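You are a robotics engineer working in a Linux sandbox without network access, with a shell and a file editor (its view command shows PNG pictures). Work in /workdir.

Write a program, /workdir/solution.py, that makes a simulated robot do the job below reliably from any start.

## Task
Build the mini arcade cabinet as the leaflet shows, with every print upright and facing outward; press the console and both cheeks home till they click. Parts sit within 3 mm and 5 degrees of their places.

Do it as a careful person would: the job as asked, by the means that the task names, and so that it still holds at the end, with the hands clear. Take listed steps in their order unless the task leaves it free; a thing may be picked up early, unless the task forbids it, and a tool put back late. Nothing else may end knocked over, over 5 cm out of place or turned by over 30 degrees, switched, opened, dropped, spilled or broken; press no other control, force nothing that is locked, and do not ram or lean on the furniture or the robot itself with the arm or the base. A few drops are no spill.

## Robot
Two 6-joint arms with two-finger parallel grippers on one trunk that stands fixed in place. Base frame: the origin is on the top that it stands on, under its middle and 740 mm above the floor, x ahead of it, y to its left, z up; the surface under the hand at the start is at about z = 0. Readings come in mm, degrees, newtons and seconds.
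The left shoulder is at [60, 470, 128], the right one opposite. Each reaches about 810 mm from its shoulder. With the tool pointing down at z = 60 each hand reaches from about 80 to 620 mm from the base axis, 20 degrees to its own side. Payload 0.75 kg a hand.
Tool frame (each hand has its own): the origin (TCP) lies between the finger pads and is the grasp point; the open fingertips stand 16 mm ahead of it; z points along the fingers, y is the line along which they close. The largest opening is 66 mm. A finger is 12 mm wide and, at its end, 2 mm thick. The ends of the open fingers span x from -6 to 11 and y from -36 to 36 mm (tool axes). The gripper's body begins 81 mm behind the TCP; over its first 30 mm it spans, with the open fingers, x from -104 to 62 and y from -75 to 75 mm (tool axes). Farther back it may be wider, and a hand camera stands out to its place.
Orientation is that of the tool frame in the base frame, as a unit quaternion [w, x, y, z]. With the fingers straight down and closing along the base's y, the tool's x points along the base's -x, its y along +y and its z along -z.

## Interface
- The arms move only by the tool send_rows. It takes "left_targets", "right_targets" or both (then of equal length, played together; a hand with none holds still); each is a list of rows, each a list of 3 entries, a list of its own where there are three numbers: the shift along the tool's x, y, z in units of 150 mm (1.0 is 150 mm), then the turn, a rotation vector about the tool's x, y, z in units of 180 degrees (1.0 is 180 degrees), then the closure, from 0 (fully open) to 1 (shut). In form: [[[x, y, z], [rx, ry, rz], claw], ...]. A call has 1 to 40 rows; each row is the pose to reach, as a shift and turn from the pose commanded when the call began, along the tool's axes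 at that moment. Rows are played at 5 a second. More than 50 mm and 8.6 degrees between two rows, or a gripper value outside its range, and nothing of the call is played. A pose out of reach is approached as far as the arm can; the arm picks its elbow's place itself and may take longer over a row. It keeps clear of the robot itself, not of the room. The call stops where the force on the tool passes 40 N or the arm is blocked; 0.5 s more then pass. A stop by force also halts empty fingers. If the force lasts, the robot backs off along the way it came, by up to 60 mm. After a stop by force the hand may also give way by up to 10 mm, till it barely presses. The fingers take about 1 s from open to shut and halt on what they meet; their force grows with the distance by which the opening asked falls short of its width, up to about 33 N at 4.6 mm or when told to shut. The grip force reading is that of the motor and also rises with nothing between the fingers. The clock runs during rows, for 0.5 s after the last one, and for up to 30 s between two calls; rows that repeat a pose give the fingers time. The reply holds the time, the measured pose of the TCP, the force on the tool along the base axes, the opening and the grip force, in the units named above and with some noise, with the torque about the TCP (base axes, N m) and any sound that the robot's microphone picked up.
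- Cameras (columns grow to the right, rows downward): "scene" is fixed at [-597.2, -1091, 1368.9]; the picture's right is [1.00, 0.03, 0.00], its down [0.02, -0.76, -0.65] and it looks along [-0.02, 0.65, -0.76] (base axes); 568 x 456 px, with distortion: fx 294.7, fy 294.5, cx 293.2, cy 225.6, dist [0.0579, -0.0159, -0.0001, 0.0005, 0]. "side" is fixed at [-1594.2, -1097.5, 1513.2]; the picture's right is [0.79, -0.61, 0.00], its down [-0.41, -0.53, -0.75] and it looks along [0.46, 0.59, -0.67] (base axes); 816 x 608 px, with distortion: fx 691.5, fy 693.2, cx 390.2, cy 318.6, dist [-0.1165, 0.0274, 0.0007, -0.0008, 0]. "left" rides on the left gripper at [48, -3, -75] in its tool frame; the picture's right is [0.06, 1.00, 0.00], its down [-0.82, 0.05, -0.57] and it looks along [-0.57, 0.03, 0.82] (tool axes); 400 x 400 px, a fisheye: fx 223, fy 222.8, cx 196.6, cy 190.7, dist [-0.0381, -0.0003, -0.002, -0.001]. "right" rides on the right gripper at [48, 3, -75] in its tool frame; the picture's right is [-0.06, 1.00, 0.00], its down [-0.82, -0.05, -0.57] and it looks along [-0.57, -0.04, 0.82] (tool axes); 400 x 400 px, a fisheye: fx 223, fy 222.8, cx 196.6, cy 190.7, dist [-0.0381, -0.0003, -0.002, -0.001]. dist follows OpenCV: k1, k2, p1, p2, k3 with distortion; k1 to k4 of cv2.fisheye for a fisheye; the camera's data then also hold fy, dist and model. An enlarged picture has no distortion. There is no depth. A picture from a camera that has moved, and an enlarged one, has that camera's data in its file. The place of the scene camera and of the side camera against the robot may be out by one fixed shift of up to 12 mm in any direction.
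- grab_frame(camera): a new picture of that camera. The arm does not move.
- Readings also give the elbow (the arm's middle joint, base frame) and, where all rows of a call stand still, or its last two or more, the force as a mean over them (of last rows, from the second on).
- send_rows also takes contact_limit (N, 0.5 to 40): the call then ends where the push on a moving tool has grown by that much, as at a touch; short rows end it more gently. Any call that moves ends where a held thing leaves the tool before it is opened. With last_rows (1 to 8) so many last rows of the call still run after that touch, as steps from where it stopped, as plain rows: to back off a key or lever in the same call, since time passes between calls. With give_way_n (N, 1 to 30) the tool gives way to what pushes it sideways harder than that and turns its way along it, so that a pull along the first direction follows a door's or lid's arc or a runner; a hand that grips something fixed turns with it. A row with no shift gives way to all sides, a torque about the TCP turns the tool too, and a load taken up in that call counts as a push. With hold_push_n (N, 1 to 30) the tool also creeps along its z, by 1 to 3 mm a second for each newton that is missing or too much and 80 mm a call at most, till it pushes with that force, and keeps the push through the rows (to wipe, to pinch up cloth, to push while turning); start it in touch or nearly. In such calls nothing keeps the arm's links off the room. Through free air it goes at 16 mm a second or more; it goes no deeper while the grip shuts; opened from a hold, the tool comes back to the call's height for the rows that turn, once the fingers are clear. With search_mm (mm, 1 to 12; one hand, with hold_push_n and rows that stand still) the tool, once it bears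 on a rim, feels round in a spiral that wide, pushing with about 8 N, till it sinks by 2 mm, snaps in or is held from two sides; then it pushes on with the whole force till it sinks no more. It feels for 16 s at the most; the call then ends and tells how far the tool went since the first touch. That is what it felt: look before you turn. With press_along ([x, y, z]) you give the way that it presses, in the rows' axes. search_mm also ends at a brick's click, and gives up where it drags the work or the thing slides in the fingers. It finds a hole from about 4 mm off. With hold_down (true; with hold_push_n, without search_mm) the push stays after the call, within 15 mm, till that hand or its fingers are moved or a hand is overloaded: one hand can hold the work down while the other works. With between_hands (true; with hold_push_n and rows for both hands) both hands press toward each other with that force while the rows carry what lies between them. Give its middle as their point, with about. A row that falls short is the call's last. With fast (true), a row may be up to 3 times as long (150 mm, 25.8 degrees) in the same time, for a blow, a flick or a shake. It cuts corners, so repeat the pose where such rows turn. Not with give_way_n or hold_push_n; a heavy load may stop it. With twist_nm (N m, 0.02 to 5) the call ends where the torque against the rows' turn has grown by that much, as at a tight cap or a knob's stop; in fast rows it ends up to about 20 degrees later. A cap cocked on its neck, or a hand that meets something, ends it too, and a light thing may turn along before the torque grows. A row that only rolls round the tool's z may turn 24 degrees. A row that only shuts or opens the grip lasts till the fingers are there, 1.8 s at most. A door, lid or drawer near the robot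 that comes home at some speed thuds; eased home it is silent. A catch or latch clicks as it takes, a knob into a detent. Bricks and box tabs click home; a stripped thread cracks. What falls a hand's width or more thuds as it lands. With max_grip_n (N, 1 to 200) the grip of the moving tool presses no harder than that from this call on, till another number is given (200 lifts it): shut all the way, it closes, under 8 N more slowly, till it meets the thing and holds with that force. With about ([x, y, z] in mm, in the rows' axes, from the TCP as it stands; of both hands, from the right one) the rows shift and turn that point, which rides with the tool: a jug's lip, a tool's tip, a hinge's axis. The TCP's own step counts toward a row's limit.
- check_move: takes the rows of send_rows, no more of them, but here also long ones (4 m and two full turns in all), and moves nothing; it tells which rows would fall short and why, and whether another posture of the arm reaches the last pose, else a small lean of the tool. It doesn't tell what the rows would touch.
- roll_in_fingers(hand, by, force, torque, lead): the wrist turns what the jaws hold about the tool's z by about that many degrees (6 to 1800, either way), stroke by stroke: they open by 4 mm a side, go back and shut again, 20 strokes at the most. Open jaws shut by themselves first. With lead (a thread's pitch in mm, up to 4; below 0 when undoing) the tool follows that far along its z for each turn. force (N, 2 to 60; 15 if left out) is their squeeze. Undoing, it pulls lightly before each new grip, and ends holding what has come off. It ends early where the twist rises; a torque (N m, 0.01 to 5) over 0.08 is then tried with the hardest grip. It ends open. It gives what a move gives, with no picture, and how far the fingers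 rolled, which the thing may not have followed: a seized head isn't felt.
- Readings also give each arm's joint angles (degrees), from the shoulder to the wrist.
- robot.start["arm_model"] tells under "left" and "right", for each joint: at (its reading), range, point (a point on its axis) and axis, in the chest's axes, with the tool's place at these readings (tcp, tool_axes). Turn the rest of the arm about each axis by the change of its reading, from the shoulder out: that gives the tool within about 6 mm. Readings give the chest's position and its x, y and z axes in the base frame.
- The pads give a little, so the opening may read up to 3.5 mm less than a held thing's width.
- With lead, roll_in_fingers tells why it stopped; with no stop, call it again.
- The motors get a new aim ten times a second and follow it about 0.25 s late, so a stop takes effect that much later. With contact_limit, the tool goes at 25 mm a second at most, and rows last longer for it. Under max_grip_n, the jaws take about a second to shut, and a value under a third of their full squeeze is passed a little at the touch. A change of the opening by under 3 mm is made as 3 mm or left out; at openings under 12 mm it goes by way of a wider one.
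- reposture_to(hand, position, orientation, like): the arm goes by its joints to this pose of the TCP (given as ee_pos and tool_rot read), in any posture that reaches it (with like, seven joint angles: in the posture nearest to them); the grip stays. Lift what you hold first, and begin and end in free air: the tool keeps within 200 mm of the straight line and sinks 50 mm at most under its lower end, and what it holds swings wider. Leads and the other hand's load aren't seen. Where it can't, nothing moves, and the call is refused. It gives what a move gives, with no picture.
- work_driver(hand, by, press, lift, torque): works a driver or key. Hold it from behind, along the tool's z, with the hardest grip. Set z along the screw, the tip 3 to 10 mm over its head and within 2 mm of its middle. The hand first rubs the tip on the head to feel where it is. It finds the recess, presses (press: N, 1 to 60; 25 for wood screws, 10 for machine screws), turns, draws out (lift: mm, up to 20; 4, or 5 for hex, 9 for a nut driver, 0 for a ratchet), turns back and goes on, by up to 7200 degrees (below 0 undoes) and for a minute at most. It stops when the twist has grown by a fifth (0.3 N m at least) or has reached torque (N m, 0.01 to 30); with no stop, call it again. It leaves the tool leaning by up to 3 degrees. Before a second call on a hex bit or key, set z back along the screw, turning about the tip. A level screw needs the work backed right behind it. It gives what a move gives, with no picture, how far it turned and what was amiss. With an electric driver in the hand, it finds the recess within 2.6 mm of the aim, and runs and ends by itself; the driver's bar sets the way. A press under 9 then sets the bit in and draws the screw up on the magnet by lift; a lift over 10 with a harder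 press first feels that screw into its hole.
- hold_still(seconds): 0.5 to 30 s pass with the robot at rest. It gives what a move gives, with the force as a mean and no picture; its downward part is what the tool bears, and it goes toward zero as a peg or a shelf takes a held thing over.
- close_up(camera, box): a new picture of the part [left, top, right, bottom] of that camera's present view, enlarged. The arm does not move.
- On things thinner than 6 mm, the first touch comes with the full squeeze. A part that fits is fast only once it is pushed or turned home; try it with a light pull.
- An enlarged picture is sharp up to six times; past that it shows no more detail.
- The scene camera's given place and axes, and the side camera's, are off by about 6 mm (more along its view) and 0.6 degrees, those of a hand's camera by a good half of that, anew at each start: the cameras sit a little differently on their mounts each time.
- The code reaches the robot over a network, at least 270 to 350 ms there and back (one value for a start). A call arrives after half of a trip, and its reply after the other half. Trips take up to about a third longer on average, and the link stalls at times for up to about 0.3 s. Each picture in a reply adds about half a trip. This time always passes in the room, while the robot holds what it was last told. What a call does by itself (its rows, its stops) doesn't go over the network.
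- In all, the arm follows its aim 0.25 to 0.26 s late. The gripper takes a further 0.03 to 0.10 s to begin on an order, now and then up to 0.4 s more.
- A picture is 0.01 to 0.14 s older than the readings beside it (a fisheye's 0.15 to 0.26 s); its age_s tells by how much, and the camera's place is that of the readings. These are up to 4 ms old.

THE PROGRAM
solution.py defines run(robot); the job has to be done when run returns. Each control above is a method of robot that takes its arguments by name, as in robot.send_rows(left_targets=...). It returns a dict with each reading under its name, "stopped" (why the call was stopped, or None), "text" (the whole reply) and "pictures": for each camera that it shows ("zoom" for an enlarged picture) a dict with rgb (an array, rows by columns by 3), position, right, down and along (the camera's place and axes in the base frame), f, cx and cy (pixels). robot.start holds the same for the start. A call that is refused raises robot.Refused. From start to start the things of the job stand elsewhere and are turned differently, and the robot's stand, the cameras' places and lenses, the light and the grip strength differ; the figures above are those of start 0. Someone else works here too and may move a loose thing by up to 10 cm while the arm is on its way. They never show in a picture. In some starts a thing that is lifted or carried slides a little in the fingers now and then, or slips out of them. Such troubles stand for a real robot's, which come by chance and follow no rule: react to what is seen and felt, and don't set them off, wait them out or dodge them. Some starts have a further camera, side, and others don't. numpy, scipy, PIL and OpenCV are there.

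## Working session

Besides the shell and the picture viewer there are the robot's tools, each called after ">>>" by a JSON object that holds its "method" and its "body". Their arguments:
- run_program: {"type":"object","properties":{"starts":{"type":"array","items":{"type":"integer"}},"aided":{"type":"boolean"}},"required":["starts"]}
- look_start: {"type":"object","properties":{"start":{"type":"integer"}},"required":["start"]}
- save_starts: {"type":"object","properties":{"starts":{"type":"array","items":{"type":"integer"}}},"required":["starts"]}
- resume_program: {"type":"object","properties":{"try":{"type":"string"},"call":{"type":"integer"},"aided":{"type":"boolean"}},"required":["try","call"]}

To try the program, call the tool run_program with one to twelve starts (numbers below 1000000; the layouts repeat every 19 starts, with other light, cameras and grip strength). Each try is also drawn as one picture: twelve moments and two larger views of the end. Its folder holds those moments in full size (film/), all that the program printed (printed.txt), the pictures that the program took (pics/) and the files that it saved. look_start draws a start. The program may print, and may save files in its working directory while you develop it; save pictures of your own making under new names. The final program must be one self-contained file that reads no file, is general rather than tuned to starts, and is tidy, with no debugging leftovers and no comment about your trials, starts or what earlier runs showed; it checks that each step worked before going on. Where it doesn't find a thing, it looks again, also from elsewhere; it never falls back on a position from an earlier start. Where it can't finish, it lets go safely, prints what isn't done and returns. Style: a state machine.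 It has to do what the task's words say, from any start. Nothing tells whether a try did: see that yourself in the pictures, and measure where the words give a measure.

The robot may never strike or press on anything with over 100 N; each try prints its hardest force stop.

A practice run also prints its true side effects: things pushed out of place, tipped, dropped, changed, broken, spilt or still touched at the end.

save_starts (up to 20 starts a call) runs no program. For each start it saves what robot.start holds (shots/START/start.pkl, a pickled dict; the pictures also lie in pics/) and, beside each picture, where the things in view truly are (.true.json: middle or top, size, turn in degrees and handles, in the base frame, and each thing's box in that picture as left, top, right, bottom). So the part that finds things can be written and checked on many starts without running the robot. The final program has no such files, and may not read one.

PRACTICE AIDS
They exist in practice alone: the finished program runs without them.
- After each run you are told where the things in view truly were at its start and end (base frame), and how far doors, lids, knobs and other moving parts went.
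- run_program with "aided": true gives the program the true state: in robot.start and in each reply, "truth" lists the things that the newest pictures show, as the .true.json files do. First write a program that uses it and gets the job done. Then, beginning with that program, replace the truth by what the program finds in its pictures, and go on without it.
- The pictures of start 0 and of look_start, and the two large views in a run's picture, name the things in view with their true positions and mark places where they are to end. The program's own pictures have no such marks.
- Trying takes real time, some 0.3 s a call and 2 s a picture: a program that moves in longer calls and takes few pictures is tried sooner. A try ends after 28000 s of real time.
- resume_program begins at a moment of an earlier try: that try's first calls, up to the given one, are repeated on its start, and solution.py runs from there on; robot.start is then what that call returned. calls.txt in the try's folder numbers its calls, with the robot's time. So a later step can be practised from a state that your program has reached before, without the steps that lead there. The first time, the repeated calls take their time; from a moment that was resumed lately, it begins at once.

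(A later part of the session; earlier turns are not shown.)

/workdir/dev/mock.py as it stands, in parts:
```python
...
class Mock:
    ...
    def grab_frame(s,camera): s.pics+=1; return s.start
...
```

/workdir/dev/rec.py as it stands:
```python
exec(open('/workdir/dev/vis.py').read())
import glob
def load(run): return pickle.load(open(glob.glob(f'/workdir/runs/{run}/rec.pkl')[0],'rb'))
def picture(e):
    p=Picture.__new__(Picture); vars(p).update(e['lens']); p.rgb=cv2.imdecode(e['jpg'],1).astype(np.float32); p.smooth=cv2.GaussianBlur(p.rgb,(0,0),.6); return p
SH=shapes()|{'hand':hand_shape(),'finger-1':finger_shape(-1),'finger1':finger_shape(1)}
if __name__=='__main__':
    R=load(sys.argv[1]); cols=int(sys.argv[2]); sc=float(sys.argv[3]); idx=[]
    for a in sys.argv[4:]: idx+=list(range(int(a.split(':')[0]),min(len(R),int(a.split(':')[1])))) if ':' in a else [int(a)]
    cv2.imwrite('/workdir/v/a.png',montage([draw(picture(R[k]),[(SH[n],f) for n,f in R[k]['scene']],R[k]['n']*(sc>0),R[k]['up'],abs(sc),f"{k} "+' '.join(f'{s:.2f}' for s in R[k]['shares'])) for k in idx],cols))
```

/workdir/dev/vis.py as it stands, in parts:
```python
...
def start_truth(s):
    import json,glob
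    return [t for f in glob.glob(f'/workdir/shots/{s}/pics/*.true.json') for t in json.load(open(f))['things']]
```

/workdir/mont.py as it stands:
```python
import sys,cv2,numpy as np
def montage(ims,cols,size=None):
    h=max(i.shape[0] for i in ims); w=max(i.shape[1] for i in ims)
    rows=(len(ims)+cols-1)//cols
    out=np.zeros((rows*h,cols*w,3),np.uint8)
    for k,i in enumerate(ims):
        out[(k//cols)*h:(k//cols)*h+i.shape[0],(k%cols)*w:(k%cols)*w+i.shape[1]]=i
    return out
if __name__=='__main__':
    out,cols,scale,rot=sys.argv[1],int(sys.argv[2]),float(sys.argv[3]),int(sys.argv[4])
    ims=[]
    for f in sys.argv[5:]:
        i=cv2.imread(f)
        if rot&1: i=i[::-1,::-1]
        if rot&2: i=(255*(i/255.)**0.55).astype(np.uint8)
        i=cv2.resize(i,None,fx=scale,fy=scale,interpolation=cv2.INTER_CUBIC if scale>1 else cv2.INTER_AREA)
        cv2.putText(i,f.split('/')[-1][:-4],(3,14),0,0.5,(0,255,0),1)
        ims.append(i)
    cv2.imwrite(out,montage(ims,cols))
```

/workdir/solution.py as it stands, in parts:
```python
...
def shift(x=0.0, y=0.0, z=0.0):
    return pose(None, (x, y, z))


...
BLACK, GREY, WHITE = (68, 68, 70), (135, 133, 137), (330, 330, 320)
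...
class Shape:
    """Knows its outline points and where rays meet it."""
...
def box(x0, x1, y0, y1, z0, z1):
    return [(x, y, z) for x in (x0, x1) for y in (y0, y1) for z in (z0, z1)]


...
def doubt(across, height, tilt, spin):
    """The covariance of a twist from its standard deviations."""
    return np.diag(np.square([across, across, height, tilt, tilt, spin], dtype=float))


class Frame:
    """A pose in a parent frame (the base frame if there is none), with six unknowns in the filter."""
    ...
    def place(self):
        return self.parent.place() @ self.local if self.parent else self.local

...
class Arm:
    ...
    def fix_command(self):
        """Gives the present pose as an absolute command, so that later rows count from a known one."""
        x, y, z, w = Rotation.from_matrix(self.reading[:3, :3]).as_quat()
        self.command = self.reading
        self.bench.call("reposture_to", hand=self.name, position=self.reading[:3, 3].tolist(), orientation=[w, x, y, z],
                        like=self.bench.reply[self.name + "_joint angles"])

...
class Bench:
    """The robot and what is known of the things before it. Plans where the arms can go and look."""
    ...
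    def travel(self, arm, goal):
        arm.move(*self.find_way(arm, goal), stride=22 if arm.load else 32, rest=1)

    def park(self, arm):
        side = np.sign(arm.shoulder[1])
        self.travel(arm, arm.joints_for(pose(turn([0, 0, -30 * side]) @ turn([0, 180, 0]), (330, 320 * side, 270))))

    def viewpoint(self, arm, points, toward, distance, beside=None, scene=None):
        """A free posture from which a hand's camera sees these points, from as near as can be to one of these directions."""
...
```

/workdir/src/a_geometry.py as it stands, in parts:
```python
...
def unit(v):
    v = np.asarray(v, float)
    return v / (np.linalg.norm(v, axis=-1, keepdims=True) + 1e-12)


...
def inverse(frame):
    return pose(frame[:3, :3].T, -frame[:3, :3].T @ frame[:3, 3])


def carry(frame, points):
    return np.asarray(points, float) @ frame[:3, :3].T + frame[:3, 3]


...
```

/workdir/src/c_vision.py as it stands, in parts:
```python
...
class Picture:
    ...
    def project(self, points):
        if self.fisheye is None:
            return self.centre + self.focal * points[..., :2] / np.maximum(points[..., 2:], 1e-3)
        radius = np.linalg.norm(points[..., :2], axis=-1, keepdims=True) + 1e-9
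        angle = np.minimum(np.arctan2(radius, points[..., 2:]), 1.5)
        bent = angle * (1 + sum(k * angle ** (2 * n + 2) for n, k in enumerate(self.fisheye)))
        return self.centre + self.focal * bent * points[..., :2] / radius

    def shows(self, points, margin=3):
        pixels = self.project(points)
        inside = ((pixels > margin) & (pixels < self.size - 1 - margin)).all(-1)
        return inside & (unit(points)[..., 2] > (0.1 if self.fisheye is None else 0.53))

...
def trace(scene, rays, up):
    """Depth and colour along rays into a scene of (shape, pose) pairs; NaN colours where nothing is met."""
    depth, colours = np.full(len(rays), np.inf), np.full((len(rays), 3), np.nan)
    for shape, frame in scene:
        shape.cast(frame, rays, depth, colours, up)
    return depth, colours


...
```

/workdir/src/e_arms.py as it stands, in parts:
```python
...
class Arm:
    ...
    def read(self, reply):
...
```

```bash
cd /workdir && export OMP_NUM_THREADS=1 OPENBLAS_NUM_THREADS=1 && python - <<'E'
import pickle
for s in range(19):
    S=pickle.load(open(f'/workdir/shots/{s}/start.pkl','rb'))
    print(s,S['left_ee_pos'],S['right_ee_pos'],S['chest position'],[round(x) for x in S['arm_model']['left']['joints'][1]['point']] if 'joints' in S['arm_model']['left'] else list(S['arm_model']['left']),list(S['pictures']))
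E
cat > dev/e6.py <<'E'
def main(robot):
    b=Bench(robot); out=[]
    b.things.append(Frame(b.estimate,None,np.eye(4),doubt(0,0,0,0),Shape([(box(-100,450,-450,450,0,160),GREY,"plain")])))
    for a in b.arms: a.fix_command()
    b.park(b.left); b.park(b.right)
    def shot(arm,p,toward,d):
        b.travel(arm,b.viewpoint(arm,[p],toward,d,scene=[(b.things[0].shape,shift(z=-500))]))
        r=robot.grab_frame(camera=arm.name)["pictures"][arm.name]; r=dict(r); r["arm"]=arm.name; r["tool"]=arm.tool.place(); r["cam"]=arm.camera.place(); r["aim"]=p; out.append(r)
    shot(b.left,(190,230,40),(0,.4,1),330)
    shot(b.left,(200,20,0),(0,.2,1),330)
    b.park(b.left)
    shot(b.right,(200,0,0),(0,-.35,1),330)
    shot(b.right,(180,-240,0),(0,-.3,1),330)
    pickle.dump((out,robot.start["truth"]),open("wide.pkl","wb"))
E
cat src/*.py dev/e6.py dev/post.py > solution.py && python dev/mock.py 0 2 && cat /tmp/mock0.txt; rm -f wide.pkl log.txt
```

```text
0 [303.7, 180.7, 258.1] [333.9, -113.6, 215.6] [0.2, 0.0, 128.1] ['at', 'range', 'point', 'axis', 'slides', 'tcp', 'tool_axes'] ['scene', 'right', 'left', 'side']
1 [374.8, 183.2, 215.6] [280.2, -68.4, 272.4] [0.2, 0.0, 127.9] ['at', 'range', 'point', 'axis', 'slides', 'tcp', 'tool_axes'] ['scene', 'right', 'left', 'side']
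2 [351.2, 460.4, 250.2] [288.9, 8.5, 213.8] [0.1, -0.0, 128.2] ['at', 'range', 'point', 'axis', 'slides', 'tcp', 'tool_axes'] ['scene', 'right', 'left', 'side']
3 [359.3, 212.4, 216.2] [286.0, -38.9, 250.0] [-0.1, 0.0, 128.0] ['at', 'range', 'point', 'axis', 'slides', 'tcp', 'tool_axes'] ['scene', 'right', 'left', 'side']
4 [320.4, 268.9, 297.0] [287.8, -25.4, 237.3] [-0.0, -0.1, 127.9] ['at', 'range', 'point', 'axis', 'slides', 'tcp', 'tool_axes'] ['scene', 'right', 'left', 'side']
5 [395.6, 241.0, 216.0] [336.6, -103.1, 215.1] [-0.1, -0.0, 128.0] ['at', 'range', 'point', 'axis', 'slides', 'tcp', 'tool_axes'] ['scene', 'right', 'left', 'side']
6 [296.0, 193.4, 281.3] [342.0, -84.9, 214.5] [0.0, 0.1, 128.1] ['at', 'range', 'point', 'axis', 'slides', 'tcp', 'tool_axes'] ['scene', 'right', 'left', 'side']
7 [307.4, 173.7, 251.9] [269.0, -104.2, 271.5] [-0.1, -0.0, 127.8] ['at', 'range', 'point', 'axis', 'slides', 'tcp', 'tool_axes'] ['scene', 'right', 'left', 'side']
8 [317.8, 153.6, 260.3] [346.7, -65.7, 214.3] [0.1, -0.1, 127.9] ['at', 'range', 'point', 'axis', 'slides', 'tcp', 'tool_axes'] ['scene', 'right', 'left', 'side']
9 [338.8, 245.2, 257.0] [346.5, -65.5, 214.6] [-0.0, -0.0, 128.1] ['at', 'range', 'point', 'axis', 'slides', 'tcp', 'tool_axes'] ['scene', 'right', 'left', 'side']
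10 [358.9, 212.7, 216.0] [321.7, -143.3, 249.2] [-0.0, 0.1, 127.9] ['at', 'range', 'point', 'axis', 'slides', 'tcp', 'tool_axes'] ['scene', 'right', 'left', 'side']
11 [316.9, 155.1, 288.8] [336.4, -106.0, 215.4] [0.1, 0.1, 127.9] ['at', 'range', 'point', 'axis', 'slides', 'tcp', 'tool_axes'] ['scene', 'right', 'left', 'side']
12 [371.9, 187.7, 215.6] [345.3, -73.8, 234.8] [-0.0, 0.0, 128.0] ['at', 'range', 'point', 'axis', 'slides', 'tcp', 'tool_axes'] ['scene', 'right', 'left', 'side']
13 [320.0, 149.3, 275.4] [281.4, -61.6, 245.9] [0.0, -0.1, 128.0] ['at', 'range', 'point', 'axis', 'slides', 'tcp', 'tool_axes'] ['scene', 'right', 'left', 'side']
14 [411.0, 350.5, 243.3] [350.1, -43.7, 214.4] [-0.0, 0.0, 128.1] ['at', 'range', 'point', 'axis', 'slides', 'tcp', 'tool_axes'] ['scene', 'right', 'left', 'side']
15 [343.4, 358.6, 320.1] [287.7, -15.0, 214.7] [0.0, -0.0, 127.9] ['at', 'range', 'point', 'axis', 'slides', 'tcp', 'tool_axes'] ['scene', 'right', 'left', 'side']
16 [324.0, 139.8, 269.8] [322.3, -144.4, 273.6] [0.3, 0.1, 127.9] ['at', 'range', 'point', 'axis', 'slides', 'tcp', 'tool_axes'] ['scene', 'right', 'left', 'side']
17 [377.3, 177.4, 215.3] [340.6, -90.0, 215.0] [-0.0, 0.0, 127.8] ['at', 'range', 'point', 'axis', 'slides', 'tcp', 'tool_axes'] ['scene', 'right', 'left', 'side']
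18 [400.8, 413.4, 251.7] [395.5, -470.3, 203.2] [0.2, 0.1, 128.0] ['at', 'range', 'point', 'axis', 'slides', 'tcp', 'tool_axes'] ['scene', 'right', 'left', 'side']
0 ok 18 4 1
2 ok 19 4 1
  view left 60 72 1.0 27 180 13.0
  view left 90 72 1.0 27 240 11.2
  view right 270 72 1.0 27 300 5.7
  view right 270 84 1.0 27 300 14.3
```

>>> {"method": "run_program", "body": {"starts": [0,2,3,4,7,8,9,10,11,12,14,18], "aided": true}}

```text
start 0: the program ran to its end; ended at 23 s after 13 calls; force stops 0; side effects: none; picture: runs/011_start0/film.png
truly, at the start (base frame, mm): cabinet plinth middle [250.0, -10.0, 15.0], turned 42.0 degrees; battery pack middle [206.0, -260.0, 22.0], turned -90.0 degrees; service panel middle [163.0, 195.0, 74.0], turned -93.0 degrees; screen panel middle [119.0, 197.0, 49.0], turned -93.0 degrees; marquee roof middle [136.0, -260.0, 17.0], turned -90.0 degrees; control console middle [270.0, -228.0, 37.0], turned -106.0 degrees; yellow side cheek middle [236.0, 231.0, 80.0], turned -93.0 degrees; black side cheek middle [232.0, 152.0, 80.0], turned -93.0 degrees; mini cabinet leaflet middle [517.0, -62.0, 133.0], turned -85.0 degrees; panel rack middle [191.0, 194.0, 10.0], turned -93.0 degrees; cabinet parts tray middle [202.0, -260.0, 6.0], turned -90.0 degrees; yellow t-shirt middle [349.0, 467.0, 32.0], its own corners (two of the hem, then the upper outer ends) [[345.0, 546.0, 1.0], [353.0, 474.0, 1.0], [251.0, 418.0, 1.0], [426.0, 522.0, 1.0]], the middle of its top edge [327.0, 383.0, 5.0], 20% lying open
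truly, at the end (base frame, mm): cabinet plinth middle [250.0, -10.0, 15.0], turned 42.0 degrees; battery pack middle [206.0, -260.0, 22.0], turned -90.0 degrees; service panel middle [163.0, 195.0, 74.0], turned -93.0 degrees; screen panel middle [119.0, 197.0, 49.0], turned -93.0 degrees; marquee roof middle [136.0, -260.0, 17.0], turned -90.0 degrees; control console middle [270.0, -228.0, 37.0], turned -106.0 degrees; yellow side cheek middle [236.0, 231.0, 80.0], turned -93.0 degrees; black side cheek middle [232.0, 152.0, 80.0], turned -93.0 degrees; cabinet parts tray middle [202.0, -260.0, 6.0], turned -90.0 degrees; yellow t-shirt middle [349.0, 467.0, 32.0], its own corners (two of the hem, then the upper outer ends) [[345.0, 546.0, 1.0], [353.0, 474.0, 1.0], [251.0, 418.0, 1.0], [426.0, 522.0, 1.0]], the middle of its top edge [327.0, 383.0, 5.0], 20% lying open; panel rack middle [191.0, 194.0, 10.0], turned -93.0 degrees; yellow filament spool middle [630.0, 501.0, 90.0], turned -105.0 degrees; mini cabinet leaflet middle [517.0, -62.0, 133.0], turned -85.0 degrees; black filament spool middle [630.0, 505.0, 30.0], turned -65.0 degrees
cpu 1.043739907

start 2: the program ran to its end; ended at 25 s after 13 calls; force stops 0; side effects: none; picture: runs/011_start2/film.png
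truly, at the start (base frame, mm): cabinet plinth middle [255.0, 78.0, 15.0], turned 154.0 degrees; battery pack middle [204.0, -160.0, 22.0], turned -90.0 degrees; service panel middle [170.0, 280.0, 74.0], turned -81.0 degrees; screen panel middle [127.0, 273.0, 49.0], turned -81.0 degrees; marquee roof middle [134.0, -160.0, 17.0], turned -90.0 degrees; control console middle [272.0, -160.0, 37.0], turned -90.0 degrees; yellow side cheek middle [234.0, 330.0, 80.0], turned -81.0 degrees; black side cheek middle [247.0, 251.0, 80.0], turned -81.0 degrees; yellow t-shirt middle [349.0, 567.0, 32.0], its own corners (two of the hem, then the upper outer ends) [[344.0, 646.0, 1.0], [353.0, 574.0, 1.0], [251.0, 518.0, 1.0], [426.0, 622.0, 1.0]], the middle of its top edge [327.0, 483.0, 5.0], 20% lying open; mini cabinet leaflet middle [501.0, 61.0, 133.0], turned -99.0 degrees; cabinet parts tray middle [200.0, -160.0, 6.0], turned -90.0 degrees; panel rack middle [198.0, 284.0, 10.0], turned -81.0 degrees; yellow filament spool middle [630.0, 601.0, 90.0], turned -105.0 degrees; black filament spool middle [630.0, 605.0, 30.0], turned -65.0 degrees
truly, at the end (base frame, mm): cabinet plinth middle [255.0, 78.0, 15.0], turned 154.0 degrees; battery pack middle [204.0, -160.0, 22.0], turned -90.0 degrees; service panel middle [170.0, 280.0, 74.0], turned -81.0 degrees; screen panel middle [127.0, 273.0, 49.0], turned -81.0 degrees; marquee roof middle [134.0, -160.0, 17.0], turned -90.0 degrees; control console middle [272.0, -160.0, 37.0], turned -90.0 degrees; yellow side cheek middle [234.0, 330.0, 80.0], turned -81.0 degrees; black side cheek middle [247.0, 251.0, 80.0], turned -81.0 degrees; cabinet parts tray middle [200.0, -160.0, 6.0], turned -90.0 degrees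; panel rack middle [198.0, 284.0, 10.0], turned -81.0 degrees; yellow t-shirt middle [349.0, 567.0, 32.0], its own corners (two of the hem, then the upper outer ends) [[344.0, 646.0, 1.0], [353.0, 574.0, 1.0], [251.0, 518.0, 1.0], [426.0, 622.0, 1.0]], the middle of its top edge [327.0, 483.0, 5.0], 20% lying open; mini cabinet leaflet middle [501.0, 61.0, 133.0], turned -99.0 degrees; yellow filament spool middle [630.0, 601.0, 90.0], turned -105.0 degrees
cpu 1.197294817

start 3: the program ran to its end; ended at 24 s after 13 calls; force stops 0; side effects: none; picture: runs/011_start3/film.png
truly, at the start (base frame, mm): cabinet plinth middle [216.0, -28.0, 15.0], turned -162.0 degrees; battery pack middle [225.0, -288.0, 22.0], turned -89.0 degrees; service panel middle [173.0, 189.0, 74.0], turned -86.0 degrees; screen panel middle [129.0, 186.0, 49.0], turned -86.0 degrees; marquee roof middle [48.0, -211.0, 12.0], turned -109.0 degrees; control console middle [293.0, -287.0, 37.0], turned -89.0 degrees; yellow side cheek middle [241.0, 233.0, 80.0], turned -86.0 degrees; black side cheek middle [246.0, 153.0, 80.0], turned -86.0 degrees; panel rack middle [201.0, 191.0, 10.0], turned -86.0 degrees; mini cabinet leaflet middle [509.0, 0.0, 133.0], turned -99.0 degrees; yellow t-shirt middle [349.0, 467.0, 32.0], its own corners (two of the hem, then the upper outer ends) [[345.0, 546.0, 1.0], [353.0, 474.0, 1.0], [251.0, 418.0, 1.0], [426.0, 522.0, 1.0]], the middle of its top edge [327.0, 383.0, 5.0], 20% lying open; cabinet parts tray middle [221.0, -289.0, 6.0], turned -89.0 degrees; yellow filament spool middle [630.0, 501.0, 90.0], turned -105.0 degrees; black filament spool middle [630.0, 505.0, 30.0], turned -65.0 degrees
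truly, at the end (base frame, mm): cabinet plinth middle [216.0, -28.0, 15.0], turned -162.0 degrees; battery pack middle [225.0, -288.0, 22.0], turned -89.0 degrees; service panel middle [173.0, 189.0, 74.0], turned -86.0 degrees; screen panel middle [129.0, 186.0, 49.0], turned -86.0 degrees; marquee roof middle [48.0, -211.0, 12.0], turned -109.0 degrees; control console middle [293.0, -287.0, 37.0], turned -89.0 degrees; yellow side cheek middle [241.0, 233.0, 80.0], turned -86.0 degrees; black side cheek middle [246.0, 153.0, 80.0], turned -86.0 degrees; cabinet parts tray middle [221.0, -289.0, 6.0], turned -89.0 degrees; yellow t-shirt middle [349.0, 467.0, 32.0], its own corners (two of the hem, then the upper outer ends) [[345.0, 546.0, 1.0], [353.0, 474.0, 1.0], [251.0, 418.0, 1.0], [426.0, 522.0, 1.0]], the middle of its top edge [327.0, 383.0, 5.0], 20% lying open; panel rack middle [201.0, 191.0, 10.0], turned -86.0 degrees; yellow filament spool middle [630.0, 501.0, 90.0], turned -105.0 degrees; mini cabinet leaflet middle [509.0, 0.0, 133.0], turned -99.0 degrees; black filament spool middle [630.0, 505.0, 30.0], turned -65.0 degrees
cpu 0.93880811

start 4: the program ran to its end; ended at 23 s after 13 calls; force stops 0; side effects: none; picture: runs/011_start4/film.png
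truly, at the start (base frame, mm): cabinet plinth middle [267.0, 11.0, 15.0], turned 177.0 degrees; battery pack middle [235.0, -214.0, 22.0], turned -78.0 degrees; service panel middle [167.0, 233.0, 74.0], turned -91.0 degrees; screen panel middle [123.0, 234.0, 49.0], turned -91.0 degrees; marquee roof middle [31.0, -180.0, 12.0], turned 109.0 degrees; control console middle [302.0, -199.0, 37.0], turned -78.0 degrees; yellow side cheek middle [239.0, 271.0, 80.0], turned -91.0 degrees; black side cheek middle [237.0, 191.0, 80.0], turned -91.0 degrees; mini cabinet leaflet middle [535.0, 40.0, 133.0], turned -96.0 degrees; cabinet parts tray middle [231.0, -215.0, 6.0], turned -78.0 degrees; panel rack middle [195.0, 232.0, 10.0], turned -91.0 degrees; yellow t-shirt middle [349.0, 517.0, 32.0], its own corners (two of the hem, then the upper outer ends) [[344.0, 596.0, 1.0], [353.0, 524.0, 1.0], [251.0, 468.0, 1.0], [426.0, 572.0, 1.0]], the middle of its top edge [327.0, 433.0, 5.0], 20% lying open
truly, at the end (base frame, mm): cabinet plinth middle [267.0, 11.0, 15.0], turned 177.0 degrees; battery pack middle [235.0, -214.0, 22.0], turned -78.0 degrees; service panel middle [167.0, 233.0, 74.0], turned -91.0 degrees; screen panel middle [123.0, 234.0, 49.0], turned -91.0 degrees; marquee roof middle [31.0, -180.0, 12.0], turned 109.0 degrees; control console middle [302.0, -199.0, 37.0], turned -78.0 degrees; yellow side cheek middle [239.0, 271.0, 80.0], turned -91.0 degrees; black side cheek middle [237.0, 191.0, 80.0], turned -91.0 degrees; cabinet parts tray middle [231.0, -215.0, 6.0], turned -78.0 degrees; yellow t-shirt middle [349.0, 517.0, 32.0], its own corners (two of the hem, then the upper outer ends) [[344.0, 596.0, 1.0], [353.0, 524.0, 1.0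], [251.0, 468.0, 1.0], [426.0, 572.0, 1.0]], the middle of its top edge [327.0, 433.0, 5.0], 20% lying open; panel rack middle [195.0, 232.0, 10.0], turned -91.0 degrees; mini cabinet leaflet middle [535.0, 40.0, 133.0], turned -96.0 degrees; yellow filament spool middle [630.0, 551.0, 90.0], turned -105.0 degrees; black filament spool middle [630.0, 555.0, 30.0], turned -65.0 degrees
cpu 1.097590468

start 7: the program ran to its end; ended at 23 s after 13 calls; force stops 0; side effects: none; picture: runs/011_start7/film.png
truly, at the start (base frame, mm): cabinet plinth middle [242.0, -30.0, 15.0], turned -98.0 degrees; battery pack middle [240.0, -301.0, 22.0], turned -38.0 degrees; service panel middle [158.0, 207.0, 74.0], turned -103.0 degrees; screen panel middle [115.0, 217.0, 49.0], turned -103.0 degrees; marquee roof middle [120.0, -258.0, 17.0], turned -98.0 degrees; control console middle [352.0, -205.0, 32.0], turned 84.0 degrees; yellow side cheek middle [236.0, 229.0, 80.0], turned -103.0 degrees; black side cheek middle [217.0, 152.0, 80.0], turned -103.0 degrees; panel rack middle [185.0, 200.0, 10.0], turned -103.0 degrees; mini cabinet leaflet middle [537.0, -72.0, 133.0], turned -99.0 degrees; cabinet parts tray middle [185.0, -267.0, 6.0], turned -98.0 degrees; yellow t-shirt middle [349.0, 467.0, 32.0], its own corners (two of the hem, then the upper outer ends) [[345.0, 546.0, 1.0], [353.0, 474.0, 1.0], [251.0, 418.0, 1.0], [426.0, 522.0, 1.0]], the middle of its top edge [327.0, 383.0, 5.0], 20% lying open
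truly, at the end (base frame, mm): cabinet plinth middle [242.0, -30.0, 15.0], turned -98.0 degrees; battery pack middle [240.0, -301.0, 22.0], turned -38.0 degrees; service panel middle [158.0, 207.0, 74.0], turned -103.0 degrees; screen panel middle [115.0, 217.0, 49.0], turned -103.0 degrees; marquee roof middle [120.0, -258.0, 17.0], turned -98.0 degrees; control console middle [352.0, -205.0, 32.0], turned 84.0 degrees; yellow side cheek middle [236.0, 229.0, 80.0], turned -103.0 degrees; black side cheek middle [217.0, 152.0, 80.0], turned -103.0 degrees; cabinet parts tray middle [185.0, -267.0, 6.0], turned -98.0 degrees; yellow t-shirt middle [349.0, 467.0, 32.0], its own corners (two of the hem, then the upper outer ends) [[345.0, 546.0, 1.0], [353.0, 474.0, 1.0], [251.0, 418.0, 1.0], [426.0, 522.0, 1.0]], the middle of its top edge [327.0, 383.0, 5.0], 20% lying open; panel rack middle [185.0, 200.0, 10.0], turned -103.0 degrees; yellow filament spool middle [630.0, 501.0, 90.0], turned -105.0 degrees; mini cabinet leaflet middle [537.0, -72.0, 133.0], turned -99.0 degrees; black filament spool middle [630.0, 505.0, 30.0], turned -65.0 degrees
cpu 1.169172186

start 8: the program ran to its end; ended at 23 s after 13 calls; force stops 0; side effects: none; picture: runs/011_start8/film.png
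truly, at the start (base frame, mm): cabinet plinth middle [265.0, -25.0, 15.0], turned 8.0 degrees; battery pack middle [213.0, -316.0, 23.0], turned -111.0 degrees; service panel middle [175.0, 209.0, 74.0], turned -90.0 degrees; screen panel middle [131.0, 209.0, 49.0], turned -90.0 degrees; marquee roof middle [23.0, -262.0, 12.0], turned -108.0 degrees; control console middle [360.0, -205.0, 32.0], turned 63.0 degrees; yellow side cheek middle [246.0, 249.0, 80.0], turned -90.0 degrees; black side cheek middle [246.0, 169.0, 80.0], turned -90.0 degrees; mini cabinet leaflet middle [523.0, -68.0, 133.0], turned -93.0 degrees; panel rack middle [203.0, 209.0, 10.0], turned -90.0 degrees; cabinet parts tray middle [200.0, -260.0, 6.0], turned -90.0 degrees; yellow t-shirt middle [349.0, 467.0, 32.0], its own corners (two of the hem, then the upper outer ends) [[344.0, 546.0, 1.0], [353.0, 474.0, 1.0], [251.0, 418.0, 1.0], [426.0, 522.0, 1.0]], the middle of its top edge [327.0, 383.0, 5.0], 20% lying open
truly, at the end (base frame, mm): cabinet plinth middle [265.0, -25.0, 15.0], turned 8.0 degrees; battery pack middle [213.0, -316.0, 23.0], turned -111.0 degrees; service panel middle [175.0, 209.0, 74.0], turned -90.0 degrees; screen panel middle [131.0, 209.0, 49.0], turned -90.0 degrees; marquee roof middle [23.0, -262.0, 12.0], turned -108.0 degrees; control console middle [360.0, -205.0, 32.0], turned 63.0 degrees; yellow side cheek middle [246.0, 249.0, 80.0], turned -90.0 degrees; black side cheek middle [246.0, 169.0, 80.0], turned -90.0 degrees; cabinet parts tray middle [200.0, -260.0, 6.0], turned -90.0 degrees; yellow t-shirt middle [349.0, 467.0, 32.0], its own corners (two of the hem, then the upper outer ends) [[344.0, 546.0, 1.0], [353.0, 474.0, 1.0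], [251.0, 418.0, 1.0], [426.0, 522.0, 1.0]], the middle of its top edge [327.0, 383.0, 5.0], 20% lying open; panel rack middle [203.0, 209.0, 10.0], turned -90.0 degrees; mini cabinet leaflet middle [523.0, -68.0, 133.0], turned -93.0 degrees; yellow filament spool middle [630.0, 501.0, 90.0], turned -105.0 degrees; black filament spool middle [630.0, 505.0, 30.0], turned -65.0 degrees
cpu 1.125558818

start 9: the program ran to its end; ended at 24 s after 13 calls; force stops 0; side effects: none; picture: runs/011_start9/film.png
truly, at the start (base frame, mm): cabinet plinth middle [176.0, -27.0, 15.0], turned 37.0 degrees; battery pack middle [204.0, -260.0, 22.0], turned -90.0 degrees; service panel middle [157.0, 187.0, 74.0], turned -91.0 degrees; screen panel middle [113.0, 187.0, 49.0], turned -91.0 degrees; marquee roof middle [29.0, -229.0, 12.0], turned 98.0 degrees; control console middle [266.0, -250.0, 37.0], turned 61.0 degrees; yellow side cheek middle [228.0, 226.0, 80.0], turned -91.0 degrees; black side cheek middle [227.0, 146.0, 80.0], turned -91.0 degrees; mini cabinet leaflet middle [494.0, -48.0, 133.0], turned -110.0 degrees; panel rack middle [185.0, 187.0, 10.0], turned -91.0 degrees; yellow t-shirt middle [349.0, 467.0, 32.0], its own corners (two of the hem, then the upper outer ends) [[344.0, 546.0, 1.0], [353.0, 474.0, 1.0], [251.0, 418.0, 1.0], [426.0, 522.0, 1.0]], the middle of its top edge [327.0, 383.0, 5.0], 20% lying open; cabinet parts tray middle [200.0, -260.0, 6.0], turned -90.0 degrees; yellow filament spool middle [630.0, 501.0, 90.0], turned -105.0 degrees
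truly, at the end (base frame, mm): cabinet plinth middle [176.0, -27.0, 15.0], turned 37.0 degrees; battery pack middle [204.0, -260.0, 22.0], turned -90.0 degrees; service panel middle [157.0, 187.0, 74.0], turned -91.0 degrees; screen panel middle [113.0, 187.0, 49.0], turned -91.0 degrees; marquee roof middle [29.0, -229.0, 12.0], turned 98.0 degrees; control console middle [266.0, -250.0, 37.0], turned 61.0 degrees; yellow side cheek middle [228.0, 226.0, 80.0], turned -91.0 degrees; black side cheek middle [227.0, 146.0, 80.0], turned -91.0 degrees; cabinet parts tray middle [200.0, -260.0, 6.0], turned -90.0 degrees; yellow t-shirt middle [349.0, 467.0, 32.0], its own corners (two of the hem, then the upper outer ends) [[344.0, 546.0, 1.0], [353.0, 474.0, 1.0], [251.0, 418.0, 1.0], [426.0, 522.0, 1.0]], the middle of its top edge [327.0, 383.0, 5.0], 20% lying open; panel rack middle [185.0, 187.0, 10.0], turned -91.0 degrees; mini cabinet leaflet middle [494.0, -48.0, 133.0], turned -110.0 degrees; yellow filament spool middle [630.0, 501.0, 90.0], turned -105.0 degrees; black filament spool middle [630.0, 505.0, 30.0], turned -65.0 degrees
cpu 0.98105174

start 10: the program ran to its end; ended at 22 s after 13 calls; force stops 0; side effects: none; picture: runs/011_start10/film.png
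truly, at the start (base frame, mm): cabinet plinth middle [173.0, -40.0, 15.0], turned -100.0 degrees; battery pack middle [204.0, -260.0, 22.0], turned -90.0 degrees; service panel middle [169.0, 166.0, 74.0], turned -81.0 degrees; screen panel middle [126.0, 159.0, 49.0], turned -81.0 degrees; marquee roof middle [134.0, -260.0, 17.0], turned -90.0 degrees; control console middle [32.0, -235.0, 32.0], turned -4.0 degrees; yellow side cheek middle [233.0, 216.0, 80.0], turned -81.0 degrees; black side cheek middle [245.0, 137.0, 80.0], turned -81.0 degrees; mini cabinet leaflet middle [519.0, -47.0, 133.0], turned -76.0 degrees; panel rack middle [197.0, 170.0, 10.0], turned -81.0 degrees; cabinet parts tray middle [200.0, -260.0, 6.0], turned -90.0 degrees; yellow t-shirt middle [349.0, 467.0, 32.0], its own corners (two of the hem, then the upper outer ends) [[345.0, 546.0, 1.0], [353.0, 474.0, 1.0], [251.0, 418.0, 1.0], [426.0, 522.0, 1.0]], the middle of its top edge [327.0, 383.0, 5.0], 20% lying open; yellow filament spool middle [630.0, 501.0, 90.0], turned -105.0 degrees; black filament spool middle [630.0, 505.0, 30.0], turned -65.0 degrees
truly, at the end (base frame, mm): cabinet plinth middle [173.0, -40.0, 15.0], turned -100.0 degrees; battery pack middle [204.0, -260.0, 22.0], turned -90.0 degrees; service panel middle [169.0, 166.0, 74.0], turned -81.0 degrees; screen panel middle [126.0, 159.0, 49.0], turned -81.0 degrees; marquee roof middle [134.0, -260.0, 17.0], turned -90.0 degrees; control console middle [32.0, -235.0, 32.0], turned -4.0 degrees; yellow side cheek middle [233.0, 216.0, 80.0], turned -81.0 degrees; black side cheek middle [245.0, 137.0, 80.0], turned -81.0 degrees; cabinet parts tray middle [200.0, -260.0, 6.0], turned -90.0 degrees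; yellow t-shirt middle [349.0, 467.0, 32.0], its own corners (two of the hem, then the upper outer ends) [[345.0, 546.0, 1.0], [353.0, 474.0, 1.0], [251.0, 418.0, 1.0], [426.0, 522.0, 1.0]], the middle of its top edge [327.0, 383.0, 5.0], 20% lying open; panel rack middle [197.0, 170.0, 10.0], turned -81.0 degrees; mini cabinet leaflet middle [519.0, -47.0, 133.0], turned -76.0 degrees; yellow filament spool middle [630.0, 501.0, 90.0], turned -105.0 degrees; black filament spool middle [630.0, 505.0, 30.0], turned -65.0 degrees
cpu 1.139806504

start 11: the program ran to its end; ended at 23 s after 13 calls; force stops 0; side effects: none; picture: runs/011_start11/film.png
truly, at the start (base frame, mm): cabinet plinth middle [154.0, -60.0, 15.0], turned 154.0 degrees; battery pack middle [221.0, -266.0, 22.0], turned -81.0 degrees; service panel middle [157.0, 209.0, 74.0], turned -90.0 degrees; screen panel middle [113.0, 209.0, 49.0], turned -90.0 degrees; marquee roof middle [10.0, -266.0, 12.0], turned -86.0 degrees; control console middle [289.0, -255.0, 37.0], turned -81.0 degrees; yellow side cheek middle [228.0, 249.0, 80.0], turned -90.0 degrees; black side cheek middle [228.0, 169.0, 80.0], turned -90.0 degrees; mini cabinet leaflet middle [511.0, -4.0, 133.0], turned -105.0 degrees; cabinet parts tray middle [218.0, -267.0, 6.0], turned -81.0 degrees; panel rack middle [185.0, 209.0, 10.0], turned -90.0 degrees; yellow t-shirt middle [349.0, 467.0, 32.0], its own corners (two of the hem, then the upper outer ends) [[344.0, 546.0, 1.0], [353.0, 474.0, 1.0], [251.0, 418.0, 1.0], [426.0, 522.0, 1.0]], the middle of its top edge [327.0, 383.0, 5.0], 20% lying open
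truly, at the end (base frame, mm): cabinet plinth middle [154.0, -60.0, 15.0], turned 154.0 degrees; battery pack middle [221.0, -266.0, 22.0], turned -81.0 degrees; service panel middle [157.0, 209.0, 74.0], turned -90.0 degrees; screen panel middle [113.0, 209.0, 49.0], turned -90.0 degrees; marquee roof middle [10.0, -266.0, 12.0], turned -86.0 degrees; control console middle [289.0, -255.0, 37.0], turned -81.0 degrees; yellow side cheek middle [228.0, 249.0, 80.0], turned -90.0 degrees; black side cheek middle [228.0, 169.0, 80.0], turned -90.0 degrees; cabinet parts tray middle [218.0, -267.0, 6.0], turned -81.0 degrees; yellow t-shirt middle [349.0, 467.0, 32.0], its own corners (two of the hem, then the upper outer ends) [[344.0, 546.0, 1.0], [353.0, 474.0, 1.0], [251.0, 418.0, 1.0], [426.0, 522.0, 1.0]], the middle of its top edge [327.0, 383.0, 5.0], 20% lying open; panel rack middle [185.0, 209.0, 10.0], turned -90.0 degrees; yellow filament spool middle [630.0, 501.0, 90.0], turned -105.0 degrees; mini cabinet leaflet middle [511.0, -4.0, 133.0], turned -105.0 degrees; black filament spool middle [630.0, 505.0, 30.0], turned -65.0 degrees
cpu 1.139782068

start 12: the program ran to its end; ended at 25 s after 13 calls; force stops 0; side effects: none; picture: runs/011_start12/film.png
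truly, at the start (base frame, mm): cabinet plinth middle [221.0, -26.0, 15.0], turned 157.0 degrees; battery pack middle [148.0, -314.0, 22.0], turned -102.0 degrees; service panel middle [169.0, 183.0, 74.0], turned -85.0 degrees; screen panel middle [125.0, 180.0, 49.0], turned -85.0 degrees; marquee roof middle [37.0, -211.0, 12.0], turned 86.0 degrees; control console middle [272.0, -260.0, 37.0], turned -90.0 degrees; yellow side cheek middle [236.0, 228.0, 80.0], turned -85.0 degrees; black side cheek middle [243.0, 149.0, 80.0], turned -85.0 degrees; mini cabinet leaflet middle [498.0, -52.0, 133.0], turned -81.0 degrees; panel rack middle [197.0, 185.0, 10.0], turned -85.0 degrees; cabinet parts tray middle [200.0, -260.0, 6.0], turned -90.0 degrees; yellow t-shirt middle [349.0, 467.0, 32.0], its own corners (two of the hem, then the upper outer ends) [[344.0, 546.0, 1.0], [353.0, 474.0, 1.0], [251.0, 418.0, 1.0], [426.0, 522.0, 1.0]], the middle of its top edge [327.0, 383.0, 5.0], 20% lying open; yellow filament spool middle [630.0, 501.0, 90.0], turned -105.0 degrees; black filament spool middle [630.0, 505.0, 30.0], turned -65.0 degrees
truly, at the end (base frame, mm): cabinet plinth middle [221.0, -26.0, 15.0], turned 157.0 degrees; battery pack middle [148.0, -314.0, 22.0], turned -102.0 degrees; service panel middle [169.0, 183.0, 74.0], turned -85.0 degrees; screen panel middle [125.0, 180.0, 49.0], turned -85.0 degrees; marquee roof middle [37.0, -211.0, 12.0], turned 86.0 degrees; control console middle [272.0, -260.0, 37.0], turned -90.0 degrees; yellow side cheek middle [236.0, 228.0, 80.0], turned -85.0 degrees; black side cheek middle [243.0, 149.0, 80.0], turned -85.0 degrees; cabinet parts tray middle [200.0, -260.0, 6.0], turned -90.0 degrees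; yellow t-shirt middle [349.0, 467.0, 32.0], its own corners (two of the hem, then the upper outer ends) [[344.0, 546.0, 1.0], [353.0, 474.0, 1.0], [251.0, 418.0, 1.0], [426.0, 522.0, 1.0]], the middle of its top edge [327.0, 383.0, 5.0], 20% lying open; panel rack middle [197.0, 185.0, 10.0], turned -85.0 degrees; mini cabinet leaflet middle [498.0, -52.0, 133.0], turned -81.0 degrees; yellow filament spool middle [630.0, 501.0, 90.0], turned -105.0 degrees; black filament spool middle [630.0, 505.0, 30.0], turned -65.0 degrees
cpu 1.158857869

start 14: the program ran to its end; ended at 23 s after 13 calls; force stops 0; side effects: none; picture: runs/011_start14/film.png
truly, at the start (base frame, mm): cabinet plinth middle [202.0, -17.0, 15.0], turned -92.0 degrees; battery pack middle [233.0, -231.0, 22.0], turned 21.0 degrees; service panel middle [172.0, 201.0, 74.0], turned -84.0 degrees; screen panel middle [128.0, 197.0, 49.0], turned -84.0 degrees; marquee roof middle [24.0, -213.0, 12.0], turned 8.0 degrees; control console middle [296.0, -286.0, 37.0], turned -98.0 degrees; yellow side cheek middle [239.0, 248.0, 80.0], turned -84.0 degrees; black side cheek middle [247.0, 168.0, 80.0], turned -84.0 degrees; mini cabinet leaflet middle [515.0, -70.0, 133.0], turned -73.0 degrees; yellow t-shirt middle [349.0, 467.0, 32.0], its own corners (two of the hem, then the upper outer ends) [[344.0, 546.0, 1.0], [353.0, 474.0, 1.0], [251.0, 418.0, 1.0], [426.0, 522.0, 1.0]], the middle of its top edge [327.0, 383.0, 5.0], 20% lying open; yellow filament spool middle [630.0, 501.0, 90.0], turned -105.0 degrees; cabinet parts tray middle [225.0, -276.0, 6.0], turned -98.0 degrees; black filament spool middle [630.0, 505.0, 30.0], turned -65.0 degrees; panel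 rack middle [200.0, 204.0, 10.0], turned -84.0 degrees
truly, at the end (base frame, mm): cabinet plinth middle [202.0, -17.0, 15.0], turned -92.0 degrees; battery pack middle [233.0, -231.0, 22.0], turned 21.0 degrees; service panel middle [172.0, 201.0, 74.0], turned -84.0 degrees; screen panel middle [128.0, 197.0, 49.0], turned -84.0 degrees; marquee roof middle [24.0, -213.0, 12.0], turned 8.0 degrees; control console middle [296.0, -286.0, 37.0], turned -98.0 degrees; yellow side cheek middle [239.0, 248.0, 80.0], turned -84.0 degrees; black side cheek middle [247.0, 168.0, 80.0], turned -84.0 degrees; cabinet parts tray middle [225.0, -276.0, 6.0], turned -98.0 degrees; yellow t-shirt middle [349.0, 467.0, 32.0], its own corners (two of the hem, then the upper outer ends) [[344.0, 546.0, 1.0], [353.0, 474.0, 1.0], [251.0, 418.0, 1.0], [426.0, 522.0, 1.0]], the middle of its top edge [327.0, 383.0, 5.0], 20% lying open; panel rack middle [200.0, 204.0, 10.0], turned -84.0 degrees; mini cabinet leaflet middle [515.0, -70.0, 133.0], turned -73.0 degrees; yellow filament spool middle [630.0, 501.0, 90.0], turned -105.0 degrees; black filament spool middle [630.0, 505.0, 30.0], turned -65.0 degrees
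cpu 1.071845594

start 18: the program ran to its end; ended at 21 s after 13 calls; force stops 0; side effects: none; picture: runs/011_start18/film.png
truly, at the start (base frame, mm): cabinet plinth middle [185.0, 30.0, 15.0], turned 150.0 degrees; battery pack middle [204.0, -210.0, 22.0], turned -90.0 degrees; service panel middle [170.0, 243.0, 74.0], turned -91.0 degrees; screen panel middle [126.0, 244.0, 49.0], turned -91.0 degrees; marquee roof middle [134.0, -210.0, 17.0], turned -90.0 degrees; control console middle [272.0, -180.0, 37.0], turned -74.0 degrees; yellow side cheek middle [241.0, 282.0, 80.0], turned -91.0 degrees; black side cheek middle [240.0, 202.0, 80.0], turned -91.0 degrees; yellow t-shirt middle [349.0, 517.0, 32.0], its own corners (two of the hem, then the upper outer ends) [[345.0, 596.0, 1.0], [353.0, 524.0, 1.0], [251.0, 468.0, 1.0], [426.0, 572.0, 1.0]], the middle of its top edge [327.0, 433.0, 5.0], 20% lying open; mug middle [640.0, -530.0, 48.0], turned -50.0 degrees; yellow filament spool middle [630.0, 551.0, 90.0], turned -105.0 degrees; black filament spool middle [630.0, 555.0, 30.0], turned -65.0 degrees; panel rack middle [198.0, 243.0, 10.0], turned -91.0 degrees; cabinet parts tray middle [200.0, -210.0, 6.0], turned -90.0 degrees; mini cabinet leaflet middle [495.0, 37.0, 133.0], turned -77.0 degrees
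truly, at the end (base frame, mm): cabinet plinth middle [185.0, 30.0, 15.0], turned 150.0 degrees; battery pack middle [204.0, -210.0, 22.0], turned -90.0 degrees; service panel middle [170.0, 243.0, 74.0], turned -91.0 degrees; screen panel middle [126.0, 244.0, 49.0], turned -91.0 degrees; marquee roof middle [134.0, -210.0, 17.0], turned -90.0 degrees; control console middle [272.0, -180.0, 37.0], turned -74.0 degrees; yellow side cheek middle [241.0, 282.0, 80.0], turned -91.0 degrees; black side cheek middle [240.0, 202.0, 80.0], turned -91.0 degrees; cabinet parts tray middle [200.0, -210.0, 6.0], turned -90.0 degrees; yellow t-shirt middle [349.0, 517.0, 32.0], its own corners (two of the hem, then the upper outer ends) [[345.0, 596.0, 1.0], [353.0, 524.0, 1.0], [251.0, 468.0, 1.0], [426.0, 572.0, 1.0]], the middle of its top edge [327.0, 433.0, 5.0], 20% lying open; panel rack middle [198.0, 243.0, 10.0], turned -91.0 degrees; mini cabinet leaflet middle [495.0, 37.0, 133.0], turned -77.0 degrees; yellow filament spool middle [630.0, 551.0, 90.0], turned -105.0 degrees; black filament spool middle [630.0, 555.0, 30.0], turned -65.0 degrees
cpu 0.97933899
```

```bash
cd /workdir && export OMP_NUM_THREADS=1 OPENBLAS_NUM_THREADS=1 && python - <<'E'
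exec(open('/workdir/dev/vis.py').read())
ims=[]
for s in (8,10,14):
    out,truth=pickle.load(open(f'runs/011_start{s}/wide.pkl','rb'))
    ims+=[np.asarray(r['rgb'])[...,::-1] for r in out]
cv2.imwrite('v/a.png',montage(ims,4))
print([t for t in truth if 'leaflet' in t['name']], [t for t in start_truth(8) if 'battery' in t['name']][0])
E
```

```text
[{'name': 'mini cabinet leaflet', 'centre': [515.0, -70.0, 133.0], 'size': [420.0, 193.0, 265.0], 'yaw': -73.0, 'tilt': 0, 'foot_top_z': [0.0, 265.0]}] {'name': 'battery pack', 'centre': [213.0, -316.0, 23.0], 'size': [52.0, 16.0, 34.0], 'yaw': -111.0, 'tilt': 1, 'foot_top_z': [6.0, 40.0], 'box': [599, 417, 610, 437]}
```

View /workdir/v/a.png

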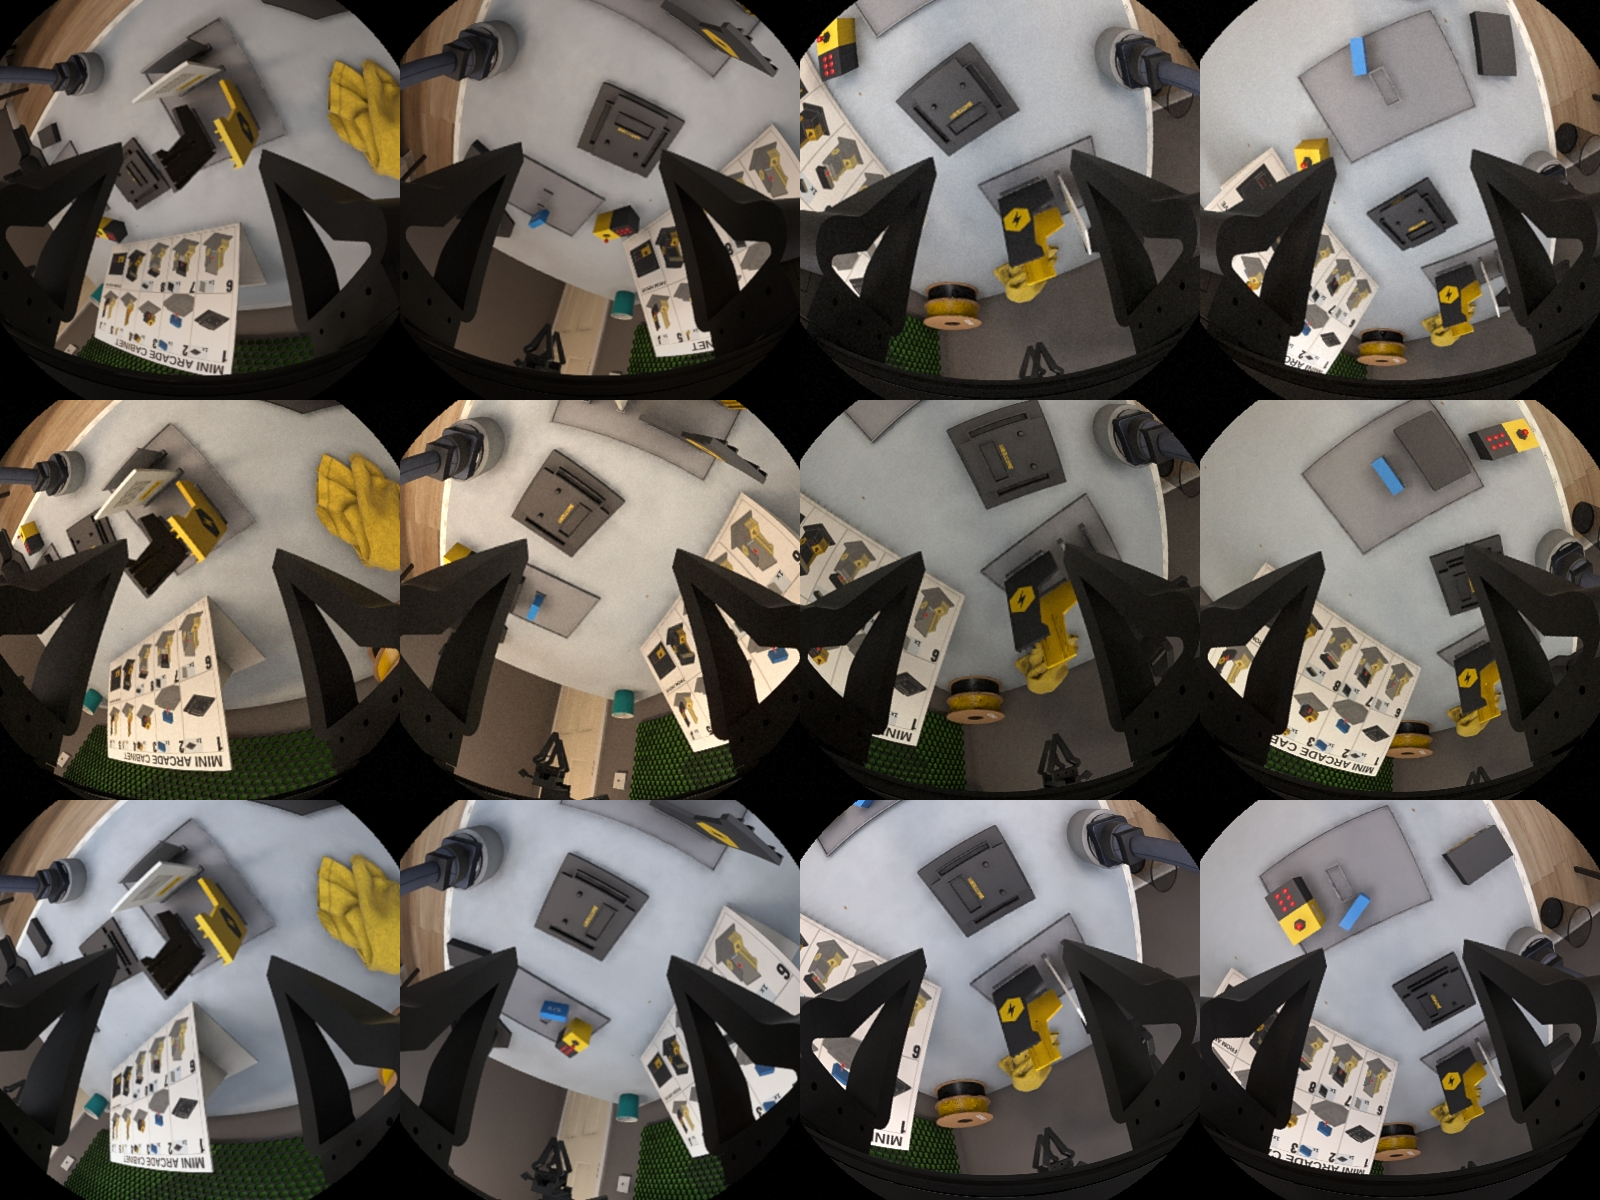

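```bash
cd /workdir && export OMP_NUM_THREADS=1 OPENBLAS_NUM_THREADS=1 && grep -n "battery:" runs/009_start5/printed.txt | cut -c1-100; ls runs/002_start0/pics | head -40 | tr '\n' ' '; python - <<'E'
exec(open('/workdir/dev/rec.py').read().split("if __name__")[0])
ims=[]
for run in ('009_start5','009_start15'):
  for k,e in enumerate(load(run)):
    f=[f for n,f in e['scene'] if n=='battery'][0]; p=picture(e); c=carry(f,(0,0,17))
    if not p.shows(c,20) or p.fisheye is not None: continue
    eye=inverse(f)[:3,3]; 
    if abs(unit(eye)[1])<.3: continue
    if trace([(SH[n],g) for n,g in e['scene'] if n!='battery'],unit(c)[None],e['up'])[0][0]<np.linalg.norm(c): continue
    r=p.focal[0]*40/c[2]
    if r<45: continue
    im=cv2.getRectSubPix(p.rgb.astype(np.uint8),(int(2*r),int(2*r)),tuple(p.project(c)))[...,::-1]; im=cv2.resize(im,(240,240)); im=(255*(im/255)**.6).astype(np.uint8)
    cv2.putText(im,f"{k} y{eye[1]:.0f}",(3,14),0,.5,(0,0,255),1); ims.append(im)
print(len(ims)); cv2.imwrite('v/a.png',montage(ims[:12],6))
E
```

```text
40:  pic 16 battery:0.81(1.9,1.4)
44:  pic 17 battery:0.80(0.5,0.3)
49:  pic 18 battery:0.46(1.6,0.6)
53:  pic 19 plinth:0.77(0.9,0.3) battery:0.74(2.2,0.8)
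55:  pic 20 battery:0.73(0.5,0.5) plinth:0.86(1.1,0.4)
62:  pic 21 plinth:0.76(0.5,0.2) battery:0.72(1.6,0.9)
79:  pic 22 plinth:0.76(1.2,0.4) battery:0.61(0.4,0.1)
85:  pic 23 plinth:0.75(0.8,0.3) battery:0.61(0.3,0.5)
87:  pic 24 plinth:0.77(0.5,0.2) battery:0.70(0.2,0.6)
88:  pic 25 battery:0.97(0.3,0.7) plinth:0.86(0.3,0.2)
000_left.json 000_left.png 000_right.json 000_right.png 000_scene.json 000_scene.png 000_side.json 000_side.png 001_zoom.json 001_zoom.png 002_zoom.json 002_zoom.png 003_zoom.json 003_zoom.png 004_zoom.json 004_zoom.png 005_zoom.json 005_zoom.png 006_zoom.json 006_zoom.png 007_zoom.json 007_zoom.png 008_zoom.json 008_zoom.png 009_zoom.json 009_zoom.png 010_zoom.json 010_zoom.png 012_zoom.json 012_zoom.png 015_right.json 015_right.png 27
```

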